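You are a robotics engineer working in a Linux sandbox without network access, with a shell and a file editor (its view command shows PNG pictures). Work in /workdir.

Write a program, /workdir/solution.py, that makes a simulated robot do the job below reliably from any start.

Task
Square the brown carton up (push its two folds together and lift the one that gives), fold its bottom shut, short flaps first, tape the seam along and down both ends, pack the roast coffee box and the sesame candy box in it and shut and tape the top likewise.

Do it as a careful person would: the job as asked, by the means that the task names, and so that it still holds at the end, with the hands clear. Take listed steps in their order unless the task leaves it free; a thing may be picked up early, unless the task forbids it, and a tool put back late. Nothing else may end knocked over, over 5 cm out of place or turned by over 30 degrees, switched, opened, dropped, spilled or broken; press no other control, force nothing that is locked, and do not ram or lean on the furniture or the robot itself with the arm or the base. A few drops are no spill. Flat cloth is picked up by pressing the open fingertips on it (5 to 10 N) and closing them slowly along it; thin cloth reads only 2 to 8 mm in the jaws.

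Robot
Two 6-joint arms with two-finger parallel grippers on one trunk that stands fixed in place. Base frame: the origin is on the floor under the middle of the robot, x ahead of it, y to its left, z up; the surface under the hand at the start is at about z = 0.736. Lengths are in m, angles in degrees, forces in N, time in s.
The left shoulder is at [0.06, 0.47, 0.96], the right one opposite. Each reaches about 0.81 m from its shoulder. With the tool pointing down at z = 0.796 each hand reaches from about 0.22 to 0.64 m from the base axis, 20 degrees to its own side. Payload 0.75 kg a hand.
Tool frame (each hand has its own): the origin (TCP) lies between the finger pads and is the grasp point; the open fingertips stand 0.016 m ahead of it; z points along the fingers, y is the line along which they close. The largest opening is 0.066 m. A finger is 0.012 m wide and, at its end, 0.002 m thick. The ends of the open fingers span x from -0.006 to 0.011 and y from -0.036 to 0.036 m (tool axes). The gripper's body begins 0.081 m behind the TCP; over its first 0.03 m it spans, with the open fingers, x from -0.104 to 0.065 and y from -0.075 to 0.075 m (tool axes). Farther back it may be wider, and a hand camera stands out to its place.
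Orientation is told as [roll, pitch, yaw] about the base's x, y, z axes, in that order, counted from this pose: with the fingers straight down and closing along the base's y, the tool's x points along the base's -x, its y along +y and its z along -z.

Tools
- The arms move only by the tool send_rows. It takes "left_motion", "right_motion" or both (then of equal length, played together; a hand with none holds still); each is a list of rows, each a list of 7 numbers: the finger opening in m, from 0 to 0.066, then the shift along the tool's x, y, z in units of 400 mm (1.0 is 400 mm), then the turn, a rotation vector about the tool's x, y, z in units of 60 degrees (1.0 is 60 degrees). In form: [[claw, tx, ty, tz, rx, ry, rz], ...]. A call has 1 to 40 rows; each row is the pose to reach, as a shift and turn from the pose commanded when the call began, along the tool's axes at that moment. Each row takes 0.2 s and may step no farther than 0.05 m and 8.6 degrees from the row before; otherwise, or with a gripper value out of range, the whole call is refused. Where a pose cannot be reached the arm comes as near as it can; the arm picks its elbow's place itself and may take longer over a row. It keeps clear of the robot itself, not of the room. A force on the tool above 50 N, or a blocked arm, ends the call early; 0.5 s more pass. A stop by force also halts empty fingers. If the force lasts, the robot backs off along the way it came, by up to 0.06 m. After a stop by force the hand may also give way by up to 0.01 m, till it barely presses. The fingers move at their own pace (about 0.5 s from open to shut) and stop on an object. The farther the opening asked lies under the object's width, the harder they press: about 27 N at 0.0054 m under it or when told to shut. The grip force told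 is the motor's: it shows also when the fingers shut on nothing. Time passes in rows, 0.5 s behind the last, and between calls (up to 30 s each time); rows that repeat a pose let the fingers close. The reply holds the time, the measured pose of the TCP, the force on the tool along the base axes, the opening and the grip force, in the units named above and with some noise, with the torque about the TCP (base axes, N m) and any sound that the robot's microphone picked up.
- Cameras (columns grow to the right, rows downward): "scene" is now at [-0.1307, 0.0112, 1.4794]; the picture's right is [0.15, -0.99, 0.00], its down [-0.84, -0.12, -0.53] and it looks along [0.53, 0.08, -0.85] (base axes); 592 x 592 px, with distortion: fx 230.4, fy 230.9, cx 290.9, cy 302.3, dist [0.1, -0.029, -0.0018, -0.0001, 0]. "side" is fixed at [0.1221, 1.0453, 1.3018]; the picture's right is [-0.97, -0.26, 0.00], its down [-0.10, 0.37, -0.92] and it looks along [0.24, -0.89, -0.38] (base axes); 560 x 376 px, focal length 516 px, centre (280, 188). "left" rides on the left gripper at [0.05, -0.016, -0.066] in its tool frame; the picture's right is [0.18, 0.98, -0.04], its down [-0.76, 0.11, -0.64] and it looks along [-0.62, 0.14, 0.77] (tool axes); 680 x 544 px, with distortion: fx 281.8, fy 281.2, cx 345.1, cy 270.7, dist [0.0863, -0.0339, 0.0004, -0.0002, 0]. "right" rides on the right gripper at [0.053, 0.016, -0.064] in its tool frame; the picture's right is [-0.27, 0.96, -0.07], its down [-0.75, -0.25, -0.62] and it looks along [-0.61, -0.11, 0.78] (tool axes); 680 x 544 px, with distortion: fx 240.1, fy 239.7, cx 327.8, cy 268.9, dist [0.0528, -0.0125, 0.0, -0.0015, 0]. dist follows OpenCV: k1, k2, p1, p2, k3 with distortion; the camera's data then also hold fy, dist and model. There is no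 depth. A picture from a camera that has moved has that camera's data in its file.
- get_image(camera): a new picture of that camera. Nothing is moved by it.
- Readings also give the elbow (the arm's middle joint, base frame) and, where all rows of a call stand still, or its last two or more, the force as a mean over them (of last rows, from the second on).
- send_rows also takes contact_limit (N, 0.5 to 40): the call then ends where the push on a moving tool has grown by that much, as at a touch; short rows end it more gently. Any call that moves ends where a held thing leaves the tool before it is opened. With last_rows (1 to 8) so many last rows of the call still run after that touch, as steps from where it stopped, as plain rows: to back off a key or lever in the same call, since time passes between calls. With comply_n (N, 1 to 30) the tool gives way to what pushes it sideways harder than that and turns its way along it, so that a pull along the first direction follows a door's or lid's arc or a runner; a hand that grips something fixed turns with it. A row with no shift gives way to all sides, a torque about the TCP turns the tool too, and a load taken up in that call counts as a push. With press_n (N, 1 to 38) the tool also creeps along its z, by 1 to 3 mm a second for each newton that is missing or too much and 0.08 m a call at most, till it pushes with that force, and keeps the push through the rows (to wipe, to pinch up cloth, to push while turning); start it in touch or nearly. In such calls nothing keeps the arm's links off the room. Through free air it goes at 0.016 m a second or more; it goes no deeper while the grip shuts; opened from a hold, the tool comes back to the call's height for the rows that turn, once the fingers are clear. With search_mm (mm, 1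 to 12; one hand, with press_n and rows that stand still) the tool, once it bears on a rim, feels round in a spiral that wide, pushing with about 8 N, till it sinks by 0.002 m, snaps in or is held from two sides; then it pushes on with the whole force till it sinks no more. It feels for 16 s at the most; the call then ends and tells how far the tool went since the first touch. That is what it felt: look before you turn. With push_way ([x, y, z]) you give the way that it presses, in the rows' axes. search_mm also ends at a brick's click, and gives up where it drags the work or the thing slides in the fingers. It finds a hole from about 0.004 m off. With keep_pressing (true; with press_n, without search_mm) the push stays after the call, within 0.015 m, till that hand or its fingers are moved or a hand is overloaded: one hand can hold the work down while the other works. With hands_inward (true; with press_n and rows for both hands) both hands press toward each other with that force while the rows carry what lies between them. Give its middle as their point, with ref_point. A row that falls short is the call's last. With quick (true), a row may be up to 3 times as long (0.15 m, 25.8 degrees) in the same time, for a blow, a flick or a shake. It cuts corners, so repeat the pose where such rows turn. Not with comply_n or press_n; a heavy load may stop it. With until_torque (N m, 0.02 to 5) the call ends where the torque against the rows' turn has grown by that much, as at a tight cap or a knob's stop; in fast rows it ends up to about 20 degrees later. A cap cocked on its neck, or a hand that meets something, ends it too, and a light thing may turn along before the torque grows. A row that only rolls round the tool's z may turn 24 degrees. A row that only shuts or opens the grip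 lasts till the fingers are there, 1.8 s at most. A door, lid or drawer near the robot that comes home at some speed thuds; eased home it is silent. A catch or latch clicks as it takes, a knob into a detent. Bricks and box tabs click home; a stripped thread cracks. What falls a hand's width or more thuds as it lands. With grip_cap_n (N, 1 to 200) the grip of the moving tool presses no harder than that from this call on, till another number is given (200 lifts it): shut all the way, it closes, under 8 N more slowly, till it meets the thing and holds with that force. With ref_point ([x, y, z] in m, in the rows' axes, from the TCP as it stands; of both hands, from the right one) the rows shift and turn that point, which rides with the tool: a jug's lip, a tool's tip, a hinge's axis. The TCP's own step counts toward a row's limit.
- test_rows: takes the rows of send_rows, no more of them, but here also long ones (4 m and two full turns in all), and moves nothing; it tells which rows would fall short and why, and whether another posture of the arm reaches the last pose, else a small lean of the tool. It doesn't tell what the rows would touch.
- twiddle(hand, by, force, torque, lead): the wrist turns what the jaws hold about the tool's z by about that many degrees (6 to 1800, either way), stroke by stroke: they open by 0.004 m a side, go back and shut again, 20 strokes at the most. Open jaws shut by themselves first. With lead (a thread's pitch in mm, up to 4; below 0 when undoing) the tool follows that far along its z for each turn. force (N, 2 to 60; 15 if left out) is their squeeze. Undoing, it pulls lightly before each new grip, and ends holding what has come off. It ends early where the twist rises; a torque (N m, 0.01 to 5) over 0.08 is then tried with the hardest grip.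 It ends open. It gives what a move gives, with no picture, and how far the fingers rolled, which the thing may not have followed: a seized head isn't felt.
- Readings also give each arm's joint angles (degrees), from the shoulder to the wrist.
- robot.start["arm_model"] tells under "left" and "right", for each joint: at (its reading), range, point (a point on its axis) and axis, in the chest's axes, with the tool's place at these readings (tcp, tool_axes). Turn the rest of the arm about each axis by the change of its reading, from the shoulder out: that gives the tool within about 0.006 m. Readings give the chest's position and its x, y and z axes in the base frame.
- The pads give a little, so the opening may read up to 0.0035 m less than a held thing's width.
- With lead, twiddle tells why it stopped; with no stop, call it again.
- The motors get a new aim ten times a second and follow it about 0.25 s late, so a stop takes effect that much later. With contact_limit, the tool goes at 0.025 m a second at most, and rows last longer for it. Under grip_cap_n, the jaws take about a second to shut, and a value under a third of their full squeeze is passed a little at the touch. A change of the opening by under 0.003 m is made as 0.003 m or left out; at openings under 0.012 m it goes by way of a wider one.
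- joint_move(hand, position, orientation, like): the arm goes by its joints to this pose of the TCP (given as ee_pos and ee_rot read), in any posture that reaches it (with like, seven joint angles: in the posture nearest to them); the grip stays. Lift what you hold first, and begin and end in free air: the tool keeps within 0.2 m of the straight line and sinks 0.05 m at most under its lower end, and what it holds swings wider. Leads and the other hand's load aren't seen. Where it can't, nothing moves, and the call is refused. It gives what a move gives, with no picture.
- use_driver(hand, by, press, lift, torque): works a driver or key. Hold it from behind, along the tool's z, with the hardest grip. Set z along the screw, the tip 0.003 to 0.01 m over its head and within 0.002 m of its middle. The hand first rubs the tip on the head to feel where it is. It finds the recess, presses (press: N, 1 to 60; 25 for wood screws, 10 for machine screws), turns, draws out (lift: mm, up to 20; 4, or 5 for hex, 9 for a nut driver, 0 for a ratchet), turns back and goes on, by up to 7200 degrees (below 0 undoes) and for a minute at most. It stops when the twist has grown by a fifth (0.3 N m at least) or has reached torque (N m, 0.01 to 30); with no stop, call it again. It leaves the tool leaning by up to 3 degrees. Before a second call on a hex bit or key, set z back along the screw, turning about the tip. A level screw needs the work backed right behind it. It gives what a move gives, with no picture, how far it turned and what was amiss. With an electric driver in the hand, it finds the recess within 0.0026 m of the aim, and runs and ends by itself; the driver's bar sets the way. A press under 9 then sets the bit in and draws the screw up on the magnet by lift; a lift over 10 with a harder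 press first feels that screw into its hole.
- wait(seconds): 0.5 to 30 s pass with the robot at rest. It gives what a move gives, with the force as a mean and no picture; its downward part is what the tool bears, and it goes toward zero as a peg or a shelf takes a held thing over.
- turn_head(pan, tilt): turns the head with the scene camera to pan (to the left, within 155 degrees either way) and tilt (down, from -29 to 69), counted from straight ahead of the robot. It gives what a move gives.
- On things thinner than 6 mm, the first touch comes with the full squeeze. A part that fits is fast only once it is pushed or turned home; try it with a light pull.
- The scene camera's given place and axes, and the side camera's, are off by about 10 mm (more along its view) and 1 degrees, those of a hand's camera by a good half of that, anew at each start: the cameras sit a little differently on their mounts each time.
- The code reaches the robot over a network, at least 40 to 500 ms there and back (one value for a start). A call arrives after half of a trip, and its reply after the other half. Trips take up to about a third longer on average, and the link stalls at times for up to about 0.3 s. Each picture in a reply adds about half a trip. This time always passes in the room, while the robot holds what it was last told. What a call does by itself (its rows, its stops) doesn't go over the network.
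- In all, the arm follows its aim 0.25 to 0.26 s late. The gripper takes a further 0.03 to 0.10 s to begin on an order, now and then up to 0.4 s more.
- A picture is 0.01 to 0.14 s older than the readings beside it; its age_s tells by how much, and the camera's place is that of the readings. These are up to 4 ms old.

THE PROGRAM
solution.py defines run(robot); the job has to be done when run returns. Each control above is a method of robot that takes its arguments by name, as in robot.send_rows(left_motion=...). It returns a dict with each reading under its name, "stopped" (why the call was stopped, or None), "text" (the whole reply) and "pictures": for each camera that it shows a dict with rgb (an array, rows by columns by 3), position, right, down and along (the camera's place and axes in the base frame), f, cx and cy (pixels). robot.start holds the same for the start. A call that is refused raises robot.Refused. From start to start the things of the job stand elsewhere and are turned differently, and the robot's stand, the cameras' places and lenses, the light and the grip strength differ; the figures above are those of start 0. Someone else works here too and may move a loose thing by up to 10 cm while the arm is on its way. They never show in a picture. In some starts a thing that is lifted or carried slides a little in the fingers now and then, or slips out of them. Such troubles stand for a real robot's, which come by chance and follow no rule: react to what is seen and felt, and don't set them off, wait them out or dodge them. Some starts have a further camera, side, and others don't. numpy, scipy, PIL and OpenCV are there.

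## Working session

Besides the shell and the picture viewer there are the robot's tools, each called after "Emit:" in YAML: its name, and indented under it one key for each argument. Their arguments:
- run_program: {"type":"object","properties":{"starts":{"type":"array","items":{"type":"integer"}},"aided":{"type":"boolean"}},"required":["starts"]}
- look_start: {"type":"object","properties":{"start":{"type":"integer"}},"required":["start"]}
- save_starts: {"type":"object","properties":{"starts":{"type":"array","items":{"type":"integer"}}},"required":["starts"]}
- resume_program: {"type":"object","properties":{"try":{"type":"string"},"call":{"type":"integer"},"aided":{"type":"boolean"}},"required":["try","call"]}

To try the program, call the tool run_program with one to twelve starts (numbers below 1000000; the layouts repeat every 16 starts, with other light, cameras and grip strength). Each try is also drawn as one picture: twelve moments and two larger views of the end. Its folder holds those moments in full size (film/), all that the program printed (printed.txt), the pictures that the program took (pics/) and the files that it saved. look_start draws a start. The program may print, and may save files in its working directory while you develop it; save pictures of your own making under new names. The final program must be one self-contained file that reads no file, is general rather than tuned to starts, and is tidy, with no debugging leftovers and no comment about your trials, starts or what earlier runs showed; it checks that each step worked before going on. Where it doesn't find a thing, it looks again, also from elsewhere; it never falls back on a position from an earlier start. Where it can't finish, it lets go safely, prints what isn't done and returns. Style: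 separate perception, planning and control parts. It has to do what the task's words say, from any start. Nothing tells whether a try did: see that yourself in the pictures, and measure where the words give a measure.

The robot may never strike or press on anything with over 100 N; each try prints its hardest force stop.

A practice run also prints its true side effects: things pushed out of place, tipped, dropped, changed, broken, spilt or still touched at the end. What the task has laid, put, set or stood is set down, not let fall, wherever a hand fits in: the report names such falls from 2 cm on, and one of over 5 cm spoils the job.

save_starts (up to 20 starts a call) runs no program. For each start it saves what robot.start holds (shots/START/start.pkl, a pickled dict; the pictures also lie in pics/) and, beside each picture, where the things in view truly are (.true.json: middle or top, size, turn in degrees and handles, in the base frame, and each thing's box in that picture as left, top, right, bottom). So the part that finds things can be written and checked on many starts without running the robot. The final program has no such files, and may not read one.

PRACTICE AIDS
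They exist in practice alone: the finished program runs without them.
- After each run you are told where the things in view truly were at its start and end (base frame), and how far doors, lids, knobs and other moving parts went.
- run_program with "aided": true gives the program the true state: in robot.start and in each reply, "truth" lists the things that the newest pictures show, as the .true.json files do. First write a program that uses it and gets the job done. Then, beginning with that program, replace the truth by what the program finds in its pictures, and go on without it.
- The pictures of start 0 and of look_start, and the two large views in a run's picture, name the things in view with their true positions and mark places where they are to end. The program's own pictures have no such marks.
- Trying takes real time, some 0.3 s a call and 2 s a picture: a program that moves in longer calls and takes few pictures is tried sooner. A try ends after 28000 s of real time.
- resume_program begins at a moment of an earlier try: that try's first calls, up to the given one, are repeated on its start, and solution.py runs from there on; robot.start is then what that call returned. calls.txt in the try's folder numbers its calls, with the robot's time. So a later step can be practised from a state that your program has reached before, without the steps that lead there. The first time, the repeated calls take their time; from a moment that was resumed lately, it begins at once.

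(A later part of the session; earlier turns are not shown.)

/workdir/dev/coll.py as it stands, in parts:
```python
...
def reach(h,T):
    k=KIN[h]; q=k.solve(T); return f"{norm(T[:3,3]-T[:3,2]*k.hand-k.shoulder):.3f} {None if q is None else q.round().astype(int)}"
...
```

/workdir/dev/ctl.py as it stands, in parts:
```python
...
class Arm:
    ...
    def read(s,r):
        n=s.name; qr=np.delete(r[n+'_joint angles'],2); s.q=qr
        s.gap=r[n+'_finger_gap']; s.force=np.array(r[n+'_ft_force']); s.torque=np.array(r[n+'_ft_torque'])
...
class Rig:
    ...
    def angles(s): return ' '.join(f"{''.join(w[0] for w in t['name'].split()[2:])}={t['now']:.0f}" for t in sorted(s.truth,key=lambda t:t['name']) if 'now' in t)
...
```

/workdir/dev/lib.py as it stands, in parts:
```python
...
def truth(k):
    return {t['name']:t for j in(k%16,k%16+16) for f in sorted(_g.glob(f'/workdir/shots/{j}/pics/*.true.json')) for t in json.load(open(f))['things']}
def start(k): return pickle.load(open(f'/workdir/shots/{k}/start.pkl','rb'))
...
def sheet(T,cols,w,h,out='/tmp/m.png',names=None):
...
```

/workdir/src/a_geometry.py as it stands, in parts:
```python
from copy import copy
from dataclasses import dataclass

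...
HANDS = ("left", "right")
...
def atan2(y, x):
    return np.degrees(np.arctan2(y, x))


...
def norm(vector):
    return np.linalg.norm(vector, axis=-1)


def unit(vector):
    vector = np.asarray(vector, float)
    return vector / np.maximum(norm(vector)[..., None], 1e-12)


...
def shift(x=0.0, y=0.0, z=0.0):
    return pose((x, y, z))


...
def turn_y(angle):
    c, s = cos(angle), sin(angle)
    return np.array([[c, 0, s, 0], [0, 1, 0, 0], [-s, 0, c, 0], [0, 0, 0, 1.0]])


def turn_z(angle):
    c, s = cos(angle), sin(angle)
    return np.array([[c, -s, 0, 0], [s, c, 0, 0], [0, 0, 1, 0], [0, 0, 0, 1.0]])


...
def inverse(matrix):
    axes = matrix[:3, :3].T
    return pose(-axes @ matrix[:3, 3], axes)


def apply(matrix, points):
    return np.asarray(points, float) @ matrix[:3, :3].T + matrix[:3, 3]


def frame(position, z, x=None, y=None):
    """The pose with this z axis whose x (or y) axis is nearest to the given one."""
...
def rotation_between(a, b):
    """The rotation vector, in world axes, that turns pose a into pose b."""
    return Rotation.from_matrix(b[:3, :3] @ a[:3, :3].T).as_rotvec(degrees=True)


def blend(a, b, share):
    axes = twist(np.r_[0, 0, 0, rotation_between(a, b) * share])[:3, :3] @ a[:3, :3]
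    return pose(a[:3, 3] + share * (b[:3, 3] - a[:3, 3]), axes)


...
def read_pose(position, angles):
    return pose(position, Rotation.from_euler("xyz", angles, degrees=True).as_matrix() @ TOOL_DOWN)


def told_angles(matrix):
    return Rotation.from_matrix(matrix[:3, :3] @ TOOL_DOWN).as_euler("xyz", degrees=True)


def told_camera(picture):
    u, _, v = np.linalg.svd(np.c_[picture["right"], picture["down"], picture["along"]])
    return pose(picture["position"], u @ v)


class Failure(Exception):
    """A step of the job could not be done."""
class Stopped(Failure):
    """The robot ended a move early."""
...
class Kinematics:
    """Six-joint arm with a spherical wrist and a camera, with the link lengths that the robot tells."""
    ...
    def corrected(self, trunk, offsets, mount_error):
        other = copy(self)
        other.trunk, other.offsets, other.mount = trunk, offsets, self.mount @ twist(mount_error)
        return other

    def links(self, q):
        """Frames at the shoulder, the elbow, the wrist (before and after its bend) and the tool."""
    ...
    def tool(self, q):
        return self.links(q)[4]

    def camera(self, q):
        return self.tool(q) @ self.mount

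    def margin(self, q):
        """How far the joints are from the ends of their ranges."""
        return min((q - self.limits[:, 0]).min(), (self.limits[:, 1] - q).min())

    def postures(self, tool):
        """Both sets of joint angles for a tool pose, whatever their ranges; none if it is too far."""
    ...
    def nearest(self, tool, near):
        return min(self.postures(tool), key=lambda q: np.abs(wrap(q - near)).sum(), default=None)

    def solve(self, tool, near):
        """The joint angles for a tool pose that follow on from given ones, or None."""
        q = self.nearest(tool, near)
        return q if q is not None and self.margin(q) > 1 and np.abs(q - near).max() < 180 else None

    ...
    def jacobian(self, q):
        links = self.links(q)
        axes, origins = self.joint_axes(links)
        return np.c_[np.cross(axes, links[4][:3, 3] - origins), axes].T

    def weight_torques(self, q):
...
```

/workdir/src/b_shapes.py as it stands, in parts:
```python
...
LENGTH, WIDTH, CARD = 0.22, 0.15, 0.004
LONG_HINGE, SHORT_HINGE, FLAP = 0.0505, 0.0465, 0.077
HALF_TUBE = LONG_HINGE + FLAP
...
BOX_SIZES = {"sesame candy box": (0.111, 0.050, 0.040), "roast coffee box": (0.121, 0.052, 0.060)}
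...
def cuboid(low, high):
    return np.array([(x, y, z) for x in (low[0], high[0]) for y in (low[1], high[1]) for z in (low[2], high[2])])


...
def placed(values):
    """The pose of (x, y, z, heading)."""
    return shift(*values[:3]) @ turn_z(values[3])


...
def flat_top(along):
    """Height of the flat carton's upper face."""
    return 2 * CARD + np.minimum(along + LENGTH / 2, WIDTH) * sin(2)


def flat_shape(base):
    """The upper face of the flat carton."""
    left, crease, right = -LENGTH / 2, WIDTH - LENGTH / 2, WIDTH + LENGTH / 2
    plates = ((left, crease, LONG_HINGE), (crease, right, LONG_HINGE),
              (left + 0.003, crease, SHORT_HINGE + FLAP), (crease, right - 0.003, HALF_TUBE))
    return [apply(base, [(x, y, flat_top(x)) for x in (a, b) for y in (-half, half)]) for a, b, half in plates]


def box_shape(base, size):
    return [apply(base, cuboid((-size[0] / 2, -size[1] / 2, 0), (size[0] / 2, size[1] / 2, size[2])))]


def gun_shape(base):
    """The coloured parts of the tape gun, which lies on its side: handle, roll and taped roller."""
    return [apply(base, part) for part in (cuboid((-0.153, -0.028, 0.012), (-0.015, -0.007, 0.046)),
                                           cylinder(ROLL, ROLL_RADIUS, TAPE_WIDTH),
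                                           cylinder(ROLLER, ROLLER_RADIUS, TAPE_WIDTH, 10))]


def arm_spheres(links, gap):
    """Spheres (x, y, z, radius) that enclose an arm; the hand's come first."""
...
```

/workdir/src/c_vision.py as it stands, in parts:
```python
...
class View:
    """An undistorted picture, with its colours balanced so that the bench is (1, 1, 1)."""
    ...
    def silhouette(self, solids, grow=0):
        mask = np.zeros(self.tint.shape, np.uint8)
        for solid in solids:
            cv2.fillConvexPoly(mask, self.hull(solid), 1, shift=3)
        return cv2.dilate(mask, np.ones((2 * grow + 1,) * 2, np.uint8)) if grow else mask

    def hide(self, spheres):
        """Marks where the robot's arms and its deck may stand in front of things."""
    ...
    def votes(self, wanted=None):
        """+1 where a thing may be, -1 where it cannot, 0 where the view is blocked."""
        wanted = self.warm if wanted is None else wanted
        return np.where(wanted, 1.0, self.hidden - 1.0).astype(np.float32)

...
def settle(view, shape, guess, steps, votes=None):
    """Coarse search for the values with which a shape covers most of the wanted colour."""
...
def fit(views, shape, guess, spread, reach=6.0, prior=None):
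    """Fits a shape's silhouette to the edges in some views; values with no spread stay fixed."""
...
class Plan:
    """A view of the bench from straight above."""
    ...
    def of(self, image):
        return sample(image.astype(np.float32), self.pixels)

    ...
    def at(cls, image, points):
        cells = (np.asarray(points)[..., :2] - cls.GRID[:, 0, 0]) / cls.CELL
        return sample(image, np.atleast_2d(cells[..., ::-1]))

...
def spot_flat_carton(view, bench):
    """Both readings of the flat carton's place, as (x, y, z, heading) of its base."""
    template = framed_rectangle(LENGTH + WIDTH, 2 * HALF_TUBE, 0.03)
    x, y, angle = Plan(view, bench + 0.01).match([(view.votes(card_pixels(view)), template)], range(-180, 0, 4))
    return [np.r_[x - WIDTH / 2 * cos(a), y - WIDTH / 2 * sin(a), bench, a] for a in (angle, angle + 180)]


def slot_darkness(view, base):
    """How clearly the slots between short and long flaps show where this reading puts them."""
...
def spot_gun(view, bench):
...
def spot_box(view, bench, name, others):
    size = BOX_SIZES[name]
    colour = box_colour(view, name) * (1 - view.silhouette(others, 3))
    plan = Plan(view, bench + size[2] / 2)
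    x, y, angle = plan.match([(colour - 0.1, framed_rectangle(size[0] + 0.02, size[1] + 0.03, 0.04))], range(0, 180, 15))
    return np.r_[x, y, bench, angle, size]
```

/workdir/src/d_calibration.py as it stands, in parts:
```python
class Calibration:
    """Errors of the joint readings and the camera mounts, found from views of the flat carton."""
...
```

```bash
cd /workdir && head -20 runs/055_start1/printed.txt | cut -c1-220; python3 - <<'E'
s=open('src/b_shapes.py').read()
i=s.index('def flat_shape'); j=s.index('def box_shape')
s=s[:i]+'''def flat_shape(base):
    """The upper face of the flat carton, and the long flaps that show from under its short ones."""
    left, crease, right = -LENGTH / 2 - 0.0006, WIDTH - LENGTH / 2, WIDTH + LENGTH / 2 + 0.0006
    plates = ((left, crease, LONG_HINGE), (crease, right, LONG_HINGE),
              (left + 0.0036, crease, SHORT_HINGE + FLAP), (crease, right - 0.0036, HALF_TUBE - 0.0003))
    upper = [[(x, y, flat_top(x)) for x in (a, b) for y in (-half, half)] for a, b, half in plates]
    lower = [(x, y, CARD) for x in (left + 0.004, crease) for y in (0.001 - HALF_TUBE, HALF_TUBE - 0.001)]
    return [apply(base, plate) for plate in upper + [lower]]


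'''+s[j:]
open('src/b_shapes.py','w').write(s)
E
cd dev; python3 t_cal.py
```

```text
flat 16 bbf=0 btf=0 bw=178 fbf=0 ftf=0 lbf=0 ltf=0 lw=2 ([0.397, 0.034, 0.745], -101.0, 0) [ 0  0 -3] [-1 -1 -4] le[2 0 1] re[0 1 2]
11 le[-1 -4  0] re[-2 -1 -1] bbf=0 btf=0 bw=178 fbf=0 ftf=0 lbf=0 ltf=0 lw=2
14 le[-1 -5  0] re[-3 -1 -1] bbf=0 btf=0 bw=171 fbf=0 ftf=0 lbf=0 ltf=0 lw=9
th40 26 bbf=0 btf=0 bw=141 fbf=0 ftf=0 lbf=0 ltf=0 lw=39 rbf=-0 ([0.396, 0.037, 0.746], -101.0, 1) [2 4 2] [-2 -5 -4] le[ 2  3 -1] re[1 4 4]
th88 28 bbf=0 btf=0 bw=93 fbf=0 ftf=0 lbf=0 ltf=0 lw=87 rbf=-0 rtf=-0 rw=87 ([0.397, 0.037, 0.746], -101.0, 0) [0 1 3] [-4 -6  1] le[ 2  4 -1] re[1 0 0]
pressed 31 bbf=0 btf=0 bw=86 fbf=0 ftf=0 lbf=0 ltf=0 lw=94 rbf=-0 rtf=-0 rw=94 ([0.392, 0.018, 0.745], -101.0, 0) [ 0  0 -3] [0 0 2] le[2 1 1] re[2 1 1]
SAVED pressed call 31
lpinch 35 bbf=0 btf=0 bw=86 fbf=0 ftf=0 lbf=1 ltf=0 lw=94 rbf=-0 rtf=-0 rw=94 ([0.392, 0.018, 0.745], -101.0, 0) [-2  5  3] [ 0 -1  4] le[-1 -1  1] re[2 1 1]
roff 38 bbf=0 btf=0 bw=90 fbf=0 ftf=0 lbf=1 ltf=0 lw=90 rbf=-0 rtf=-0 rw=90 ([0.393, 0.018, 0.753], -101.0, 4) [-1  3  3] [ 0  1 -3] le[-1 -1  0] re[-2 -2 -2]
up1 40 bbf=0 btf=0 bw=91 fbf=0 ftf=0 lbf=0 ltf=0 lw=89 rbf=-0 rtf=-0 rw=89 ([0.383, 0.013, 0.775], -98.0, 11) [-1  1 -6] [-1  1 -3] le[-1  0 -1] re[-3 -2 -2]
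up3 42 bbf=0 btf=0 bw=95 fbf=0 ftf=3 lbf=-0 ltf=0 lw=85 rbf=-0 rw=85 ([0.368, 0.0, 0.817], -89.0, 28) [ 0 -1 -3] [ 0  1 -2] le[2 0 2] re[-3 -2 -2]
up5 44 bbf=0 btf=0 bw=99 fbf=0 ftf=3 lbf=-0 ltf=0 lw=81 rbf=-0 rtf=-0 rw=81 ([0.357, -0.011, 0.843], -79.0, 40) [-2  4 -1] [ 0  1 -2] le[2 0 1] re[-3 -2 -2]
up7 46 bbf=-0 btf=0 bw=105 fbf=0 ftf=5 lbf=-1 ltf=0 lw=75 rbf=-0 rtf=-0 rw=75 ([0.349, -0.019, 0.864], -66.0, 53) [-5  3 -1] [-1  1 -3] le[4 1 2] re[-3 -2 -2]
up9 48 bbf=-1 btf=0 bw=109 fbf=0 ftf=7 lbf=-1 ltf=0 lw=71 rbf=-0 rtf=-0 rw=71 ([0.328, -0.029, 0.872], -54.0, 67) [-4  5  0] [-1  0 -4] le[3 0 3] re[-3 -2 -2]
up10 50 bbf=-1 btf=0 bw=112 fbf=0 ftf=7 lbf=-2 ltf=-0 lw=68 rbf=-0 rtf=-0 rw=68 ([0.317, -0.033, 0.87], -47.0, 74) [-4  5  1] [-1  0 -3] le[ 3 -1  2] re[-3 -2 -2]
stood 52 bbf=-2 btf=0 bw=112 fbf=0 ftf=12 lbf=-3 ltf=-2 lw=68 rbf=-0 rtf=-0 rw=68 ([0.314, -0.037, 0.868], -47.0, 75) [ 5 -4 16] [-1  0 -3] le[ 2 -2 11] re[-3 -2 -2]
SAVED stood call 52
pinched 58 bbf=-1 btf=0 bw=130 fbf=0 ftf=12 lbf=-9 ltf=-6 lw=50 rbf=1 rtf=2 rw=50 ([0.326, -0.003, 0.861], -28.0, 77) [ 2  0 11] [1 1 2] le[3 1 8] re[ 4 -3 -1]
over 60 bbf=-1 btf=0 bw=128 fbf=0 ftf=1 lbf=-2 ltf=-2 lw=52 rbf=1 rtf=1 rw=52 ([0.444, 0.056, 0.869], 1.0, 87) [ 6 -5  0] [3 6 1] le[-2  0  1] re[0 0 1]
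yawed 63 bbf=-1 btf=0 bw=128 fbf=0 ftf=6 lbf=-1 ltf=-1 lw=52 rbf=1 rtf=1 rw=52 ([0.348, 0.003, 0.869], 13.0, 88) [ 3 -1  8] [-1 -2  1] le[ 1 -2  4] re[-2 -1 -6]
ref [array([ 0.47, -0.34, -0.19, -2.11,  1.25,  1.67]), array([ 0.26, -0.37, -0.33, -0.27,  0.67, -1.64])]
1 4s sup 0.86/0.93  [ 0.7 -0.3 -0.  -1.9  1.3  2.1] e[ 1.4 -0.3  0.7]+-1.9 [ 0.6  0.3 -0.6 -0.2  0.8 -1.3] e[-0.6  2.4 -2.9]+-1.1
1 3s sup 0.78/0.96  [ 0.6 -0.  -0.3 -2.   1.3  1.8] e[ 0.4 -0.9 -1. ]+-1.2 [ 0.6 -0.4 -0.1 -0.3  0.4 -1.3] e[-2.   1.2  0.5]+-0.9
1 3s sup 0.87/0.96  [ 0.7 -0.1 -0.3 -2.   1.3  1.6] e[ 0.2 -0.8 -2.4]+-0.8 [ 0.5 -0.4 -0.3 -0.2  0.6 -1.2] e[-0.7  1.7 -0.3]+-0.9
1 3s sup 0.78/0.95  [ 0.7 -0.2 -0.  -2.   1.2  1.9] e[ 0.3 -0.9 -1.7]+-1.2 [ 0.6 -0.2 -0.2 -0.2  0.5 -1.1] e[-0.7  1.6 -0.7]+-1.1
ref [array([-1.66,  0.05,  0.07,  0.86,  3.61, -1.51]), array([ 0.87, -0.02,  0.2 ,  0.84, -3.03, -0.78])]
13 3s sup 0.78/0.95  [-1.8  0.4 -0.1  0.9  3.6 -1.7] e[-0.6 -1.1 -1.1]+-0.7 [ 1.   0.3 -0.1  0.8 -3.  -0.8] e[-0.4 -0.6 -0.4]+-1.1
13 3s sup 0.80/0.96  [-1.6  0.7 -0.5  0.8  3.6 -1.6] e[-0.6 -0.6 -0.7]+-0.9 [ 0.8  0.3  0.   0.8 -3.1 -1. ] e[0.1 0.3 0.5]+-0.6
13 3s sup 0.82/0.96  [-1.7  0.4  0.   0.9  3.6 -1.5] e[-0.3 -0.7 -1.2]+-0.5 [ 1.1  0.2  0.1  0.8 -3.  -0.7] e[-0.3  0.4  0.6]+-1.1
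13 3s sup 0.82/0.99  [-1.6  0.7 -0.3  0.8  3.6 -1.6] e[-0.4 -2.2 -2.5]+-0.6 [ 1.   0.3 -0.1  0.9 -3.  -0.6] e[ 0.7 -0.4  0.8]+-1.4
```

```bash
cd /workdir && cat >> src/c_vision.py <<'E'


def disc(radius):
    cells = 2 * int(radius / Plan.CELL) + 1
    return cv2.getStructuringElement(cv2.MORPH_ELLIPSE, (cells, cells))


def distance_from(mask):
    return cv2.distanceTransform((~mask).astype(np.uint8), cv2.DIST_L2, 5) * Plan.CELL


def survey_bench(view, bench, things):
    """Two plans: how far each place is inside the bench's edge, and how far from things foreign to the job."""
    plan = Plan(view, bench)
    shade = np.log(cv2.GaussianBlur(view.rgb, (0, 0), 1.2) + 0.02)
    contrast = cv2.morphologyEx(shade, cv2.MORPH_GRADIENT, np.ones((3, 3), np.uint8)).max(axis=2)
    plain = (np.ptp(shade, axis=2) < 0.14) & (shade[..., 1] > -0.55) & (contrast < 0.06)
    bare = plan.of(plain) > 0.5
    known = cv2.dilate(plan.of(view.silhouette(things)), disc(0.025)) > 0.5
    areas = cv2.connectedComponents(cv2.morphologyEx((bare | known).astype(np.uint8), cv2.MORPH_OPEN, disc(0.03)))[1]
    free = areas == np.argmax(np.bincount(areas[known & (areas > 0)], minlength=1))
    top = np.zeros(free.shape, np.uint8)
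    cv2.fillConvexPoly(top, cv2.convexHull(cv2.findNonZero((free & ~known).astype(np.uint8))), 1)
    foreign = top & ~free & (plan.of(view.hidden) < 0.5)
    return distance_from(top == 0), distance_from(cv2.morphologyEx(foreign, cv2.MORPH_OPEN, disc(0.02)) > 0)
E
cat >> src/b_shapes.py <<'E'


def gun_bulk(base):
    return [apply(base, cuboid((-0.155, -0.03, 0), (-0.015, -0.005, 0.046))),
            apply(base, cuboid((-0.017, -0.05, 0), (0.095, 0.066, 0.058))),
            apply(base, cuboid((0.07, -0.066, 0), (0.155, 0.02, 0.058)))]
E
cd dev; cat > t_occ.py <<'E'
from lib import *
T=[]
for k in range(int(sys.argv[1]),int(sys.argv[1])+16):
    t=truth(k); s=start(k); p=s['pictures']['scene']; v=View(p,told_camera(p)); v.hide(np.vstack([arm_spheres(Kinematics(h,s).links(np.delete(s[h+'_joint angles'],2)),.066) for h in HANDS]))
    F=[fit([v],lambda a:flat_shape(placed(a)),g,(.02,.02,.015,5)) for g in spot_flat_carton(v,.74)]; D=[slot_darkness(v,placed(f.values)) for f in F]; f=F[np.argmax(D)]; z=f.values[2]
    S=[flat_shape(placed(f.values))]
    sh=lambda a:gun_shape(placed(a)); g=fit([v],sh,settle(v,sh,spot_gun(v,z),(.01,.01,0,5)),(.02,.02,0,5),4); S.append(gun_bulk(placed(g.values)))
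    for n in BOX_SIZES:
        sh=lambda a:box_shape(placed(a),a[4:]); vt=v.votes()*(1-v.silhouette(S[0]+S[1])); b=fit([v],sh,settle(v,sh,spot_box(v,z,n,S[0]+S[1]),(.01,.01,0,15,0,0,0),vt),(.02,.02,0,10,.007,.003,.003),4); S.append(sh(b.values))
    inside,clear=survey_bench(v,z,sum(S,[]))
    P=Plan(v,z); im=np.dstack([P.of(v.rgb[...,c]) for c in(2,1,0)])*170
    im[(inside>0)&(inside<.006)]=(0,255,0); im[(clear>0)&(clear<.006)]=(0,0,255)
    T.append(cv2.resize(im[::-1,::-1].clip(0,255).astype(np.uint8),None,fx=1.6,fy=1.6))
sheet(T,4,496,256,names=range(16))
E
python3 t_occ.py 16
```

```text
(no output)
```

View /tmp/m.png

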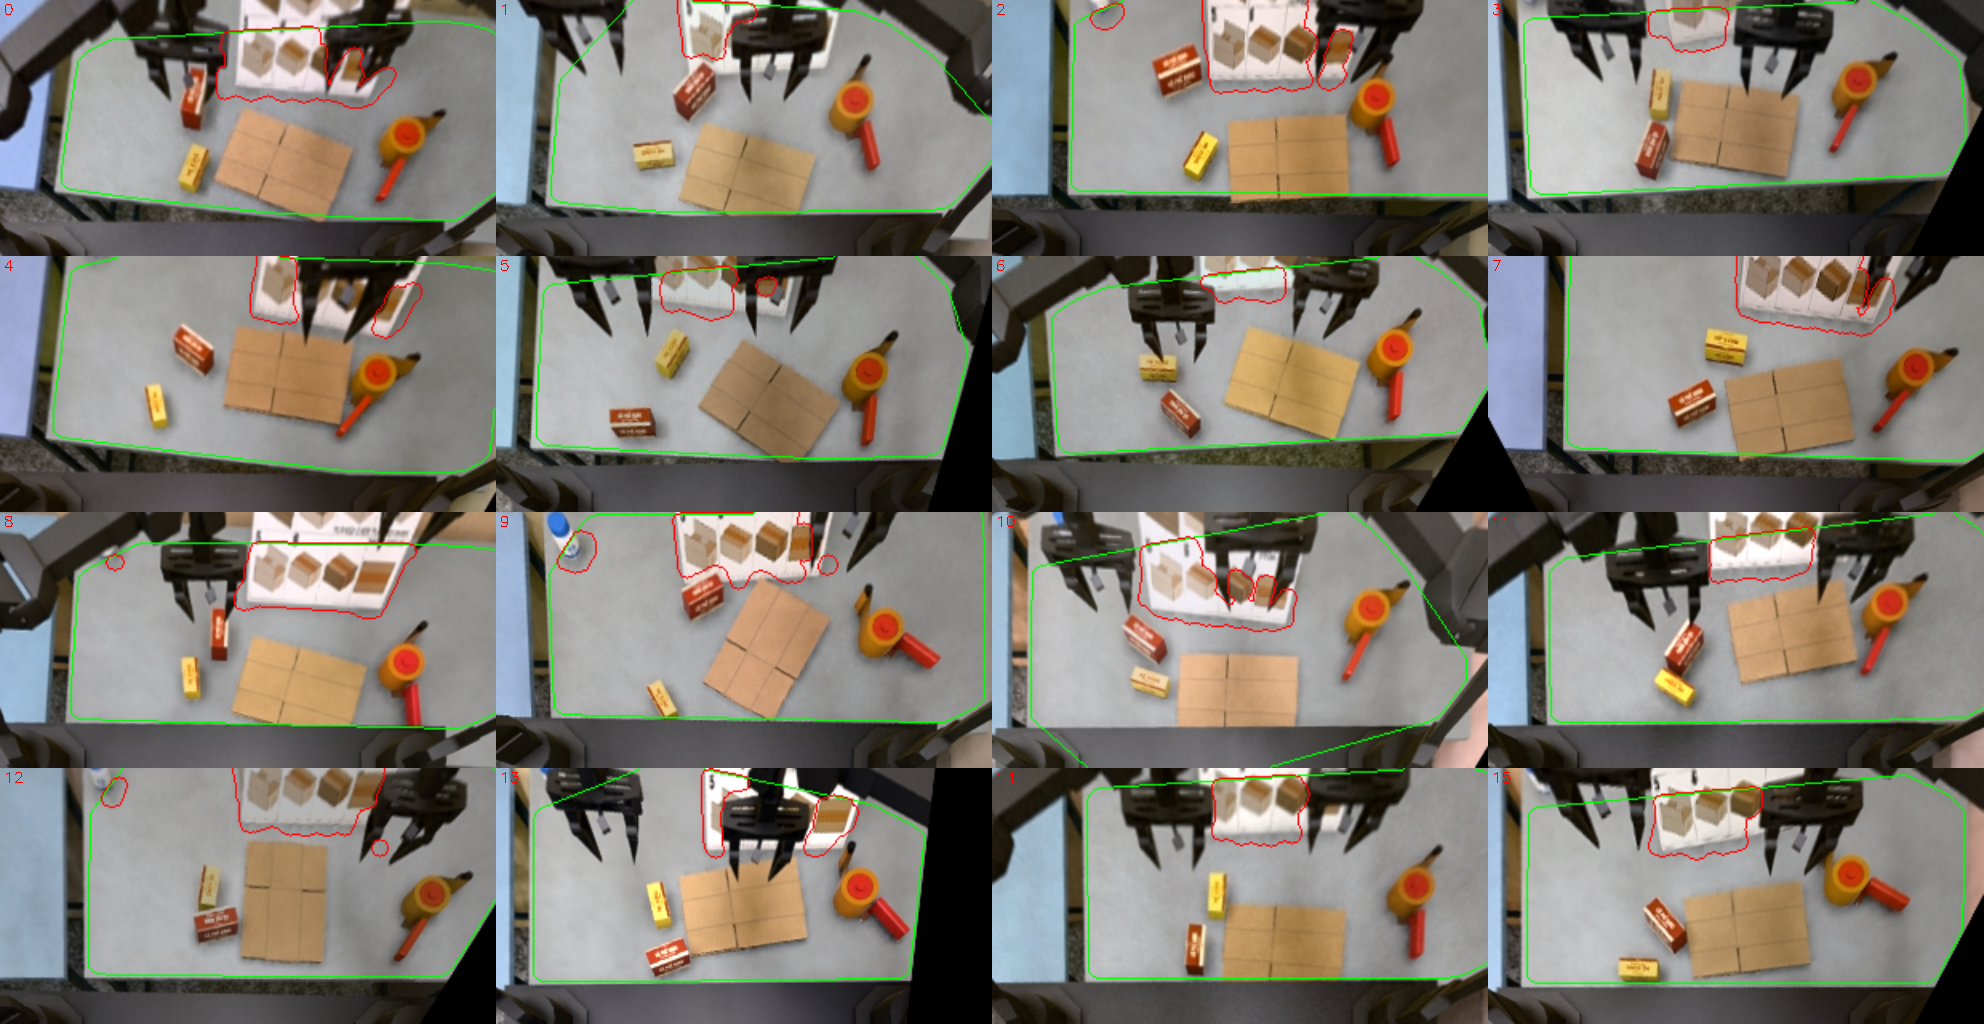

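```bash
cd /workdir && sed -i 's/ & (contrast < 0.06)$/ \& (contrast < 0.06) \& (view.hidden == 0)/' src/c_vision.py && cat > src/g_control.py <<'E'


# ----------------------------------------------------------------------------
# Control: the soft joints are led ahead by what their load and friction take
# ----------------------------------------------------------------------------

@dataclass
class Move:
    arm: "Arm"
    poses: list
    grip: float
    push: np.ndarray


@dataclass
class Cargo:
    """What a hand carries, in its tool frame: bulk as spheres, weight at its middle, and where it presses."""
    spheres: np.ndarray
    weight: float = 0.0
    middle: tuple = (0, 0, 0)
    nose: tuple = (0, 0, 0)


class Arm:
    """What an arm reads, where it is meant to be, and what it has been told so as to get there."""

    GIVE = np.array([0.9, 0.3, 0.3, 1.1, 0.5, 4.0])
    SAG = np.array([0.75, 0.165, 0.2, 0.8, 0.35, 2.5])
    FRICTION = np.array([0.25, 0.06, 0.28, 0.15, 0.1, 0.37])
    LOAD_FRICTION = np.array([0.1, 0.107, 0.11, 0.15, 0.05, 0.0])
    NOTHING = Cargo(np.zeros((0, 4)))

    def __init__(self, name, start):
        self.name = name
        self.told = self.model = Kinematics(name, start)
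        self.cargo, self.way = self.NOTHING, np.zeros(6)
        self.read(start)
        self.grip = min(self.gap, OPEN)
        self.stay(start)

    def read(self, reply):
        self.q = np.delete(reply[self.name + "_joint angles"], 2)
        self.gap = reply[self.name + "_finger_gap"]

    def stay(self, reply):
        """Takes the measured pose for the commanded one, as the robot does after a stop."""
        self.aim_q = self.order_q = self.q
        self.sent = read_pose(reply[self.name + "_ee_pos"], reply[self.name + "_ee_rot"])
        self.push, self.bias = np.zeros(3), np.zeros(6)

    @property
    def pose(self):
        return self.model.tool(self.q)

    @property
    def aim(self):
        return self.model.tool(self.aim_q)

    @property
    def lag(self):
        return (self.aim - self.pose)[:3, 3]

    def spheres(self, q):
        links = self.model.links(q)
        carried = np.c_[apply(links[4], self.cargo.spheres[:, :3]), self.cargo.spheres[:, 3]]
        return np.r_[arm_spheres(links, self.grip), carried]

    def to(self, *poses, grip=None, push=None):
        """A move through these poses; the opening and the force to push with stay unless given."""
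        return Move(self, list(poses) or [self.aim], self.grip if grip is None else grip,
                    self.push if push is None else push * np.ones(3))

    def lead(self, q, push):
        """Sets the joint angles to order so that the arm comes to rest at q, pushing."""
        self.way = np.clip(self.way + (q - self.aim_q) / 0.15, -1, 1)
        axes, weight = self.told.tool(q)[:3, :3], -self.cargo.weight * Z
        wrench = np.r_[weight - push, np.cross(axes @ self.cargo.middle, weight) - np.cross(axes @ self.cargo.nose, push)]
        load = self.told.weight_torques(q) + self.told.jacobian(q).T @ wrench
        self.aim_q, self.push = q, push
        self.order_q = q - self.SAG * load + (self.FRICTION + self.LOAD_FRICTION * abs(load)) * self.way + self.bias

    def force_of(self, bias):
        return np.linalg.lstsq(self.told.jacobian(self.q)[:3].T, bias / self.GIVE, rcond=None)[0]

    def insist(self, most):
        """Leads further by what the joints fell short, up to so many newtons."""
        bias = self.bias + 0.8 * (self.aim_q - self.q)
        self.bias = bias * min(1, most / (norm(self.force_of(bias)) + 1e-9))

    def ease(self, keep_force=False):
        self.push = self.push + keep_force * self.force_of(self.bias)
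        self.bias = np.zeros(6)


class Rig:
    """Both arms and the cameras."""

    MOST_ROWS = 40

    def __init__(self, robot):
        self.robot = robot
        self.left, self.right = self.arms = [Arm(name, robot.start) for name in HANDS]
        self.heard = ""

    def other(self, arm):
        return self.right if arm is self.left else self.left

    def call(self, name, **arguments):
        reply = getattr(self.robot, name)(**arguments)
        self.heard += " " + str(reply.get("heard") or "")
        if "left_ee_pos" in reply:
            for arm in self.arms:
                arm.read(reply)
        if reply.get("stopped"):
            for arm in self.arms:
                arm.stay(reply)
            raise Stopped(reply["stopped"])
        return reply

    def listen(self):
        """What has been heard since the last time of asking."""
        heard, self.heard = self.heard, ""
        return heard

    def picture(self, camera):
        return self.call("get_image", camera=camera)["pictures"][camera]

    def wait(self, seconds):
        self.call("wait", seconds=seconds)

    def anchor(self, arm):
        """Gives the arm its present pose as an absolute aim, so that later rows count from a known one."""
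        arm.bias = np.zeros(6)
        arm.lead(arm.q, np.zeros(3))
        arm.sent = arm.told.tool(arm.order_q)
        with suppress(self.robot.Refused):
            self.call("joint_move", hand=arm.name, position=arm.sent[:3, 3].tolist(),
                      orientation=told_angles(arm.sent).tolist(), like=np.insert(arm.order_q, 2, 0).tolist())

    def send(self, orders, **options):
        """Sends each arm its list of (pose, opening)."""
        motions = {}
        for arm, rows in orders.items():
            steps = [(inverse(arm.sent) @ tool, grip) for tool, grip in rows]
            motions[arm.name + "_motion"] = [
                np.r_[grip, step[:3, 3] / 0.4, rotation_between(np.eye(4), step) / 60].tolist() for step, grip in steps]
        before = {arm: arm.sent for arm in orders}
        try:
            for arm, rows in orders.items():
                arm.sent, arm.grip = rows[-1]
            reply = self.call("send_rows", **motions, **options)
        except self.robot.Refused as refusal:
            for arm in orders:
                arm.sent, arm.aim_q, arm.order_q = before[arm], arm.q, arm.q
            raise Stopped(str(refusal)) from refusal
        if "out of reach" in reply["text"]:
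            for arm in orders:
                self.anchor(arm)
            raise Stopped("a pose was out of reach")

    def play(self, tracks, **options):
        """Leads each arm through its list of (joint angles, opening, push), all of one length."""
        orders = {arm: [] for arm in tracks}
        for points in zip(*tracks.values()):
            starts = [arm.order_q for arm in tracks]
            for arm, (q, _, push) in zip(tracks, points):
                arm.lead(q, push)
            count = max(rows_between(arm.told, start, arm.order_q) for arm, start in zip(tracks, starts))
            for arm, start, (_, grip, _) in zip(tracks, starts, points):
                orders[arm] += [(arm.told.tool(q), grip) for q in np.linspace(start, arm.order_q, count + 1)[1:]]
        for first in range(0, max(map(len, orders.values())), self.MOST_ROWS):
            self.send({arm: rows[first:first + self.MOST_ROWS] for arm, rows in orders.items()}, **options)

    def move(self, *moves, speed=0.1, turn=25, hold=0, **options):
        """Takes the hands together along straight lines; hold adds rows at the end, for the fingers."""
        legs = max(len(move.poses) for move in moves)
        ways = [padded([move.arm.aim] + move.poses, legs + 1) for move in moves]
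        counts = [max(steps_between(way[leg], way[leg + 1], speed * ROW_TIME, turn * ROW_TIME) for way in ways)
                  for leg in range(legs)]
        ramp = max(1, *(int(norm(move.push - move.arm.push) / 3) for move in moves))
        tracks = {}
        for move, way in zip(moves, ways):
            arm = move.arm
            path = follow(arm.model, arm.aim_q, way, counts)
            if path is None:
                raise Failure(f"the {arm.name} hand cannot reach {way[-1][:3, 3].round(2)}")
            tracks[arm] = [(q, move.grip, arm.push + (move.push - arm.push) * min(1, row / ramp))
                           for row, q in enumerate(padded(path, max(len(path), ramp) + hold), 1)]
        self.play(tracks, **options)

    def steer(self, *moves, most=8, again=0, speed=0.05):
        """Like move, but makes up after each pose for what the hands were pushed aside."""
        legs = max(len(move.poses) for move in moves) + again
        for leg in range(legs):
            self.move(*(replace(move, poses=[padded(move.poses, legs)[leg]]) for move in moves), speed=speed)
            for move in moves:
                move.arm.insist(most)

    def swing(self, arm, path, grip=None):
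        """Takes one arm through a list of joint angles."""
        self.play({arm: [(q, arm.grip if grip is None else grip, np.zeros(3)) for q in path]})
E
cat > src/e_planning.py <<'E'


# ----------------------------------------------------------------------------
# Planning: ways for the arms
# ----------------------------------------------------------------------------

OPEN, ROW_TIME = 0.066, 0.2
PARKED = np.array([-15.0, -15.0, 95.0, 0.0, 90.0, 0.0])


def padded(items, length):
    return items + items[-1:] * (length - len(items))


def steps_between(a, b, stride, turn):
    return max(1, int(np.ceil(max(norm((b - a)[:3, 3]) / stride, norm(rotation_between(a, b)) / turn) - 1e-6)))


def rows_between(model, start, end):
    """Into how many rows a straight line between joint angles has to be cut."""
    count = int(np.abs(end - start).max() / 14) + 1
    while True:
        tools = [model.tool(q) for q in np.linspace(start, end, count + 1)]
        if all(steps_between(a, b, 0.045, 8.2) == 1 for a, b in zip(tools, tools[1:])):
            return count
        count += 1 + count // 8


def follow(model, q, poses, counts=None):
    """The joint angles, from q on, along straight lines through the poses; None if they are out of reach."""
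    path = []
    for leg, (a, b) in enumerate(zip(poses, poses[1:])):
        count = counts[leg] if counts else steps_between(a, b, 0.03, 10)
        for step in range(1, count + 1):
            q = model.solve(blend(a, b, step / count), q)
            if q is None:
                return None
            path.append(q)
    return path


def best_path(model, poses, near):
    """The joint angles through the poses that keep best off the joints' ends; None if there are none."""
    paths = [follow(model, q, poses[:1] + poses) for q in model.postures(poses[0])]
    return max(filter(None, paths), default=None,
               key=lambda path: min(25, *map(model.margin, path)) - 0.03 * np.abs(path[0] - near).max())


def cuboid_distances(points, cuboids):
    """Each point's signed distance from the nearest of some cuboids."""
    vertices = np.array(cuboids)
    edges = vertices[:, [4, 2, 1]] - vertices[:, :1]
    beyond = np.abs(np.einsum("pcj,cij->pci", points[:, None] - vertices.mean(axis=1), unit(edges))) - norm(edges) / 2
    return (norm(beyond.clip(min=0)) + beyond.max(axis=2).clip(max=0)).min(axis=1)


def filling_spheres(cuboids, tool):
    """Spheres, in the tool's frame, that stand for cuboids."""
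    spheres = []
    for vertices in cuboids:
        edges = vertices[[4, 2, 1]] - vertices[0]
        counts = np.ceil(norm(edges) / 0.05).astype(int)
        shares = (np.array(list(np.ndindex(*counts))) + 0.5) / counts
        spheres += [np.r_[point, norm(norm(edges) / counts) / 2.4] for point in apply(inverse(tool), vertices[0] + shares @ edges)]
    return np.array(spheres)


class Room:
    """What stands still: the bench, foreign things on it, the robot's deck and whatever is beside the robot."""

    TALL, HALF_WIDTH = 0.28, 0.82
    DECK = cuboid((-0.3, -0.62, 0.7), (DECK_EDGE, 0.62, DECK_TOP))

    def __init__(self, bench, inside, clear):
        self.bench, self.inside, self.clear = bench, inside, clear

    def clearances(self, spheres, cuboids=(), others=None):
        """How far each sphere is from the room, from the cuboids and from other spheres."""
        points = spheres[:, :3]
        foreign = Plan.at(self.clear, points[:, :2].clip(Plan.GRID[:, 0, 0], Plan.GRID[:, -2, -2]))
        distances = [points[:, 2] - self.bench, self.HALF_WIDTH - np.abs(points[:, 1]),
                     np.hypot(foreign, (points[:, 2] - self.bench - self.TALL).clip(min=0)),
                     cuboid_distances(points, [self.DECK, *cuboids])]
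        if others is not None:
            distances.append((norm(points[:, None] - others[:, :3]) - others[:, 3]).min(axis=1))
        return np.min(distances, axis=0) - spheres[:, 3]


def find_route(spheres_at, clearances, start, goal, margin=0.035):
    """Joint angles to pass on the way to the goal; near either end the way may be as tight as the end is."""
    ends = [(spheres[:, :3], clearances(spheres)) for spheres in (spheres_at(start), spheres_at(goal))]

    def free(q):
        spheres = spheres_at(q)
        needed = np.min([gaps + 0.15 * norm(spheres[:, :3] - points) for points, gaps in ends], axis=0)
        return np.all(clearances(spheres) > np.minimum(needed - 0.004, margin))

    def passable(a, b):
        return all(map(free, np.linspace(b, a, int(np.abs((b - a) * (1, 1, 1, 0.4, 0.4, 0.3)).max() / 2.5) + 2)))

    if passable(start, goal):
        return [goal]
    random = np.random.default_rng(0)
    for scale in np.linspace(0.1, 1.6, 600):
        vias = [end + scale * (random.uniform(-1, 1, 6) * (20, 15, 20, 25, 25, 25) - (0, 18, 8, 0, 0, 0))
                + random.uniform(0, 0.3) * (other - end) for end, other in ((start, goal), (goal, start))]
        vias = np.clip(vias, (-60, -60, 15, -172, -100, -172), (110, 65, 165, 172, 120, 172))
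        if passable(start, vias[0]) and passable(goal, vias[1]) and passable(*vias):
            return [*vias, goal]
    return None


def facing(model, eye, target, up):
    """The tool pose that puts the hand's camera at eye, with the target in the clear above the fingers."""
    return frame(eye, target - eye, x=up) @ inverse(frame(model.mount[:3, 3], (-0.3, 0, 1), x=X))


def viewpoints(model, target, distances, is_free, count):
    """Joint angles, chosen at random, from which the hand's camera sees the target."""
    random, found = np.random.default_rng(0), []
    homeward = atan2(*(model.shoulder - target)[1::-1])
    for _ in range(60 * count):
        eye = apply(shift(*target) @ turn_z(random.uniform(0, 360)) @ turn_y(random.uniform(5, 58)), Z * random.uniform(*distances))
        up = turn_z(homeward + random.uniform(-110, 110))[:3, 0] - 0.3 * Z
        found += [q for q in model.postures(facing(model, eye, target, up))
                  if model.margin(q) > 8 and q[2] > 25 and abs(q[3]) < 115 and abs(q[4]) > 8 and is_free(q)]
        if len(found) >= count:
            break
    return found


def telling_views(model, candidates, target, count):
    """The views that tell most about where the fingertips are when they work at the bench's middle."""
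    def slopes(quantity):
        errors = np.diag(Calibration.ARM) / 100
        return np.array([quantity(model.corrected(np.eye(4), e[:6], e[6:])) - quantity(model) for e in errors]) * 100

    def image(camera):
        local = apply(inverse(camera), target + cuboid((-0.12, -0.12, 0), (0.12, 0.12, 0))[::2])
        return (local[:, :2] / local[:, 2:]).ravel() / 0.003

    side = np.sign(model.shoulder[1])
    working = [model.nearest(frame((0.37, 0, 0.85), z, x=-X), PARKED) for z in ((0, -side, -2), (1, -side, -2), (0, -side, 0))]
    tips = slopes(lambda m: np.concatenate([m.tool(q)[:3, 3] for q in working]))
    gains = [(lambda s: s @ s.T)(slopes(lambda m: image(m.camera(q)))) for q in candidates]
    known, chosen = np.eye(len(Calibration.ARM)), []
    for _ in range(min(count, len(candidates))):
        best = min(set(range(len(gains))) - set(chosen), key=lambda i: np.trace(tips.T @ np.linalg.solve(known + gains[i], tips)))
        known, chosen = known + gains[best], chosen + [best]
    tour = [PARKED]
    while chosen:
        chosen.sort(key=lambda i: np.abs(candidates[i] - tour[-1]).sum())
        tour.append(candidates[chosen.pop(0)])
    return tour[1:]
E
sed -i 's/^from copy import copy/from contextlib import suppress\nfrom copy import copy/; s/^from dataclasses import dataclass/from dataclasses import dataclass, replace/' src/a_geometry.py
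cd dev; python3 -c "
from lib import *
s=start(0)
for h in HANDS:
    K=Kinematics(h,s); print(K.sign,K.tool(PARKED)[:3].round(2).tolist(),K.tool(PARKED*[-1,1,1,1,1,1])[:3,3],np.delete(s[h+'_joint angles'],2))
"; grep -h 'dev centre' ../runs/05[02]_start1/printed.txt ../runs/04[01]_start1/printed.txt| cut -c1-200; grep -v SAVED ../runs/052_start1/printed.txt | cut -c1-200 | head -40
```

```text
-1.0 [[-0.95, -0.26, 0.17, 0.36], [-0.25, 0.97, 0.04, 0.55], [-0.17, 0.0, -0.98, 1.12]] [0.359 0.39  1.121] [-36.7   2.   94.3  -0.1  85.3 -36.5]
1.0 [[-0.95, 0.26, 0.17, 0.36], [0.25, 0.97, -0.04, -0.55], [-0.17, 0.0, -0.98, 1.12]] [ 0.359 -0.39   1.121] [39.6  3.3 87.8  0.  90.3 40. ]
qm 359 gun dev centre [ 2. -2. -4.] handle [ 4. -1.  8.] tilt 101 F [ 0.4  0.4 -7.6] T [ 0.18  0.05 -0.08] gap 21.9 dq [ 0.2  0.2 -0.4  0.3  0.2 -0.2]
tilt 196 gun dev centre [ 2. -3.  2.] handle [ 2.  2. -1.] tilt 89 F [-3.1 11.8 -4.6] T [ 0.37  0.45 -0.15] gap 22.2 dq [-0.7 -0.1  0.1  0.1  0.1 -0.8]
away 202 gun dev centre [ 4. -2.  2.] handle [3. 2. 1.] tilt 90 F [-0.9  6.7 -2.3] T [0.15 0.14 0.09] gap 21.9 dq [-0.2 -0.1  0.6 -0.4 -0.5  0.3]
back 207 gun dev centre [ 1.  1. -0.] handle [ 2.  2. -0.] tilt 8 F [ 1.7  0.9 -1.8] T [-0.2   0.33  0.04] gap 21.9 dq [-0.4  0.2  0.3 -0.4 -0.1  0.5]
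down 210 gun dev centre [-0.  1.  4.] handle [ 1.  2. -7.] tilt 0 F [-3.6  0.6  1.6] T [ 0.09 -0.17 -0.02] gap 21.9 dq [-0.3  0.1  0.   0.2  0.4 -0.5]
free 213 gun dev centre [ 69.   1. -53.] handle [ 70.   1. -65.] tilt 0 F [ 3.6 -0.1 -3.5] T [-0.02 -0.05  0.01] gap 49.8 dq [-0.   0.2  0.2  1.7  0.2 -1.5]
taken 316 btf=-10 bw=92 fbf=90 ftf=-9 lbf=90 ltf=94 lw=88 rbf=90 rtf=94 rw=88 ([0.345, -0.06, 0.795], 154.0, 90) [ 4 -7  2] [2 0 2] le[ 1 -2  6] re[-1 -1  1]
long25 321 btf=-11 bw=92 fbf=90 ftf=22 ltf=94 lw=88 rbf=90 rtf=94 rw=88 ([0.347, -0.058, 0.795], 154.0, 90) [ 1 -2  7] [-2 -3 -4] le[ 2 -1  7] re[0 1 1]
long50 324 btf=-11 bw=92 fbf=90 ftf=48 ltf=94 lw=88 rbf=90 rtf=94 rw=88 ([0.347, -0.058, 0.795], 154.0, 90) [ 2 -3  4] [-5 -6  5] le[ 2 -1  6] re[1 2 3]
long90 328 btf=-11 bw=92 fbf=90 ftf=90 ltf=94 lw=88 rbf=90 rtf=94 rw=88 ([0.347, -0.058, 0.795], 154.0, 90) [ 3 -2  2] [2 4 8] le[ 2 -1  6] re[-1  2  2]
eased 331 btf=-11 bw=92 fbf=90 ftf=90 ltf=94 lw=88 rbf=90 rtf=94 rw=88 ([0.347, -0.058, 0.795], 154.0, 90) [ 3 -3  4] [ 5  9 19] le[ 2 -1  6] re[-3  3  2]
second45 340 btf=46 bw=92 fbf=90 ftf=90 ltf=90 lw=88 rbf=90 rtf=90 rw=88 ([0.346, -0.06, 0.795], 154.0, 90) [ 0 10  5] [ 2  4 21] le[ 1 -1  4] re[-3  1  1]
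second90 344 btf=90 bw=92 fbf=90 ftf=90 ltf=90 lw=88 rbf=90 rtf=90 rw=88 ([0.346, -0.06, 0.795], 154.0, 90) [-2 -1 10] [ 3  6 19] le[-11  -8   4] re[-3  1  1]
both 348 btf=90 bw=92 fbf=90 ftf=90 ltf=90 lw=88 rbf=90 rtf=90 rw=88 ([0.346, -0.06, 0.795], 154.0, 90) [ 6 -5 14] [ 3  6 20] le[6 4 3] re[-3  1  1]
held 351 btf=90 bw=92 fbf=90 ftf=90 ltf=90 lw=88 rbf=90 rtf=90 rw=88 ([0.346, -0.06, 0.795], 154.0, 90) [ 5 -5 16] [ 4  2 -5] le[6 4 4] re[0 0 2]
qm 359 gun dev centre [ 2. -2. -4.] handle [ 4. -1.  8.] tilt 101 F [ 0.4  0.4 -7.6] T [ 0.18  0.05 -0.08] gap 21.9 dq [ 0.2  0.2 -0.4  0.3  0.2 -0.2]
  ! 362 {'heard': 'rip'}
  ! 363 {'heard': 'snap, rip'}
  ! 370 {'heard': 'rip'}
edge 371 btf=90 bw=92 fbf=90 ftf=90 ltf=90 lw=88 rbf=90 rtf=90 rw=88 ([0.345, -0.059, 0.795], 154.0, 90) [ 7 -4 16] [8 6 5] le[5 4 3] re[1 0 4]
  ! 372 {'heard': 'rip'}
  ! 373 {'heard': 'rip'}
lifted 376 btf=90 bw=92 fbf=90 ftf=90 ltf=90 lw=88 rbf=90 rtf=90 rw=88 ([0.345, -0.059, 0.795], 154.0, 90) [ 0  0 -3] [6 4 7] le[ 0 -2  2] re[ 6 -2  4]
  ! 381 {'heard': 'rip, rip, rip'}
  ! 382 {'heard': 'rip, rip'}
  ! 383 {'heard': 'rip'}
  ! 386 {'heard': 'rip'}
  ! 387 {'heard': 'rip'}
  ! 388 {'heard': 'snap, rip'}
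down 389 btf=90 bw=92 fbf=90 ftf=90 ltf=90 lw=88 rbf=90 rtf=90 rw=88 ([0.345, -0.059, 0.795], 154.0, 90) [-1  2 25] [-5  4 -2] le[ 0 -2  5] re[-1  1 -4]
  ! 390 {'heard': 'snap'}
away 393 btf=90 bw=92 fbf=90 ftf=90 ltf=90 lw=88 rbf=90 rtf=90 rw=88 ([0.345, -0.059, 0.795], 154.0, 90) [-1  3 25] [ 0  5 -2] le[ 0 -2  5] re[ 1  1 -1]
```

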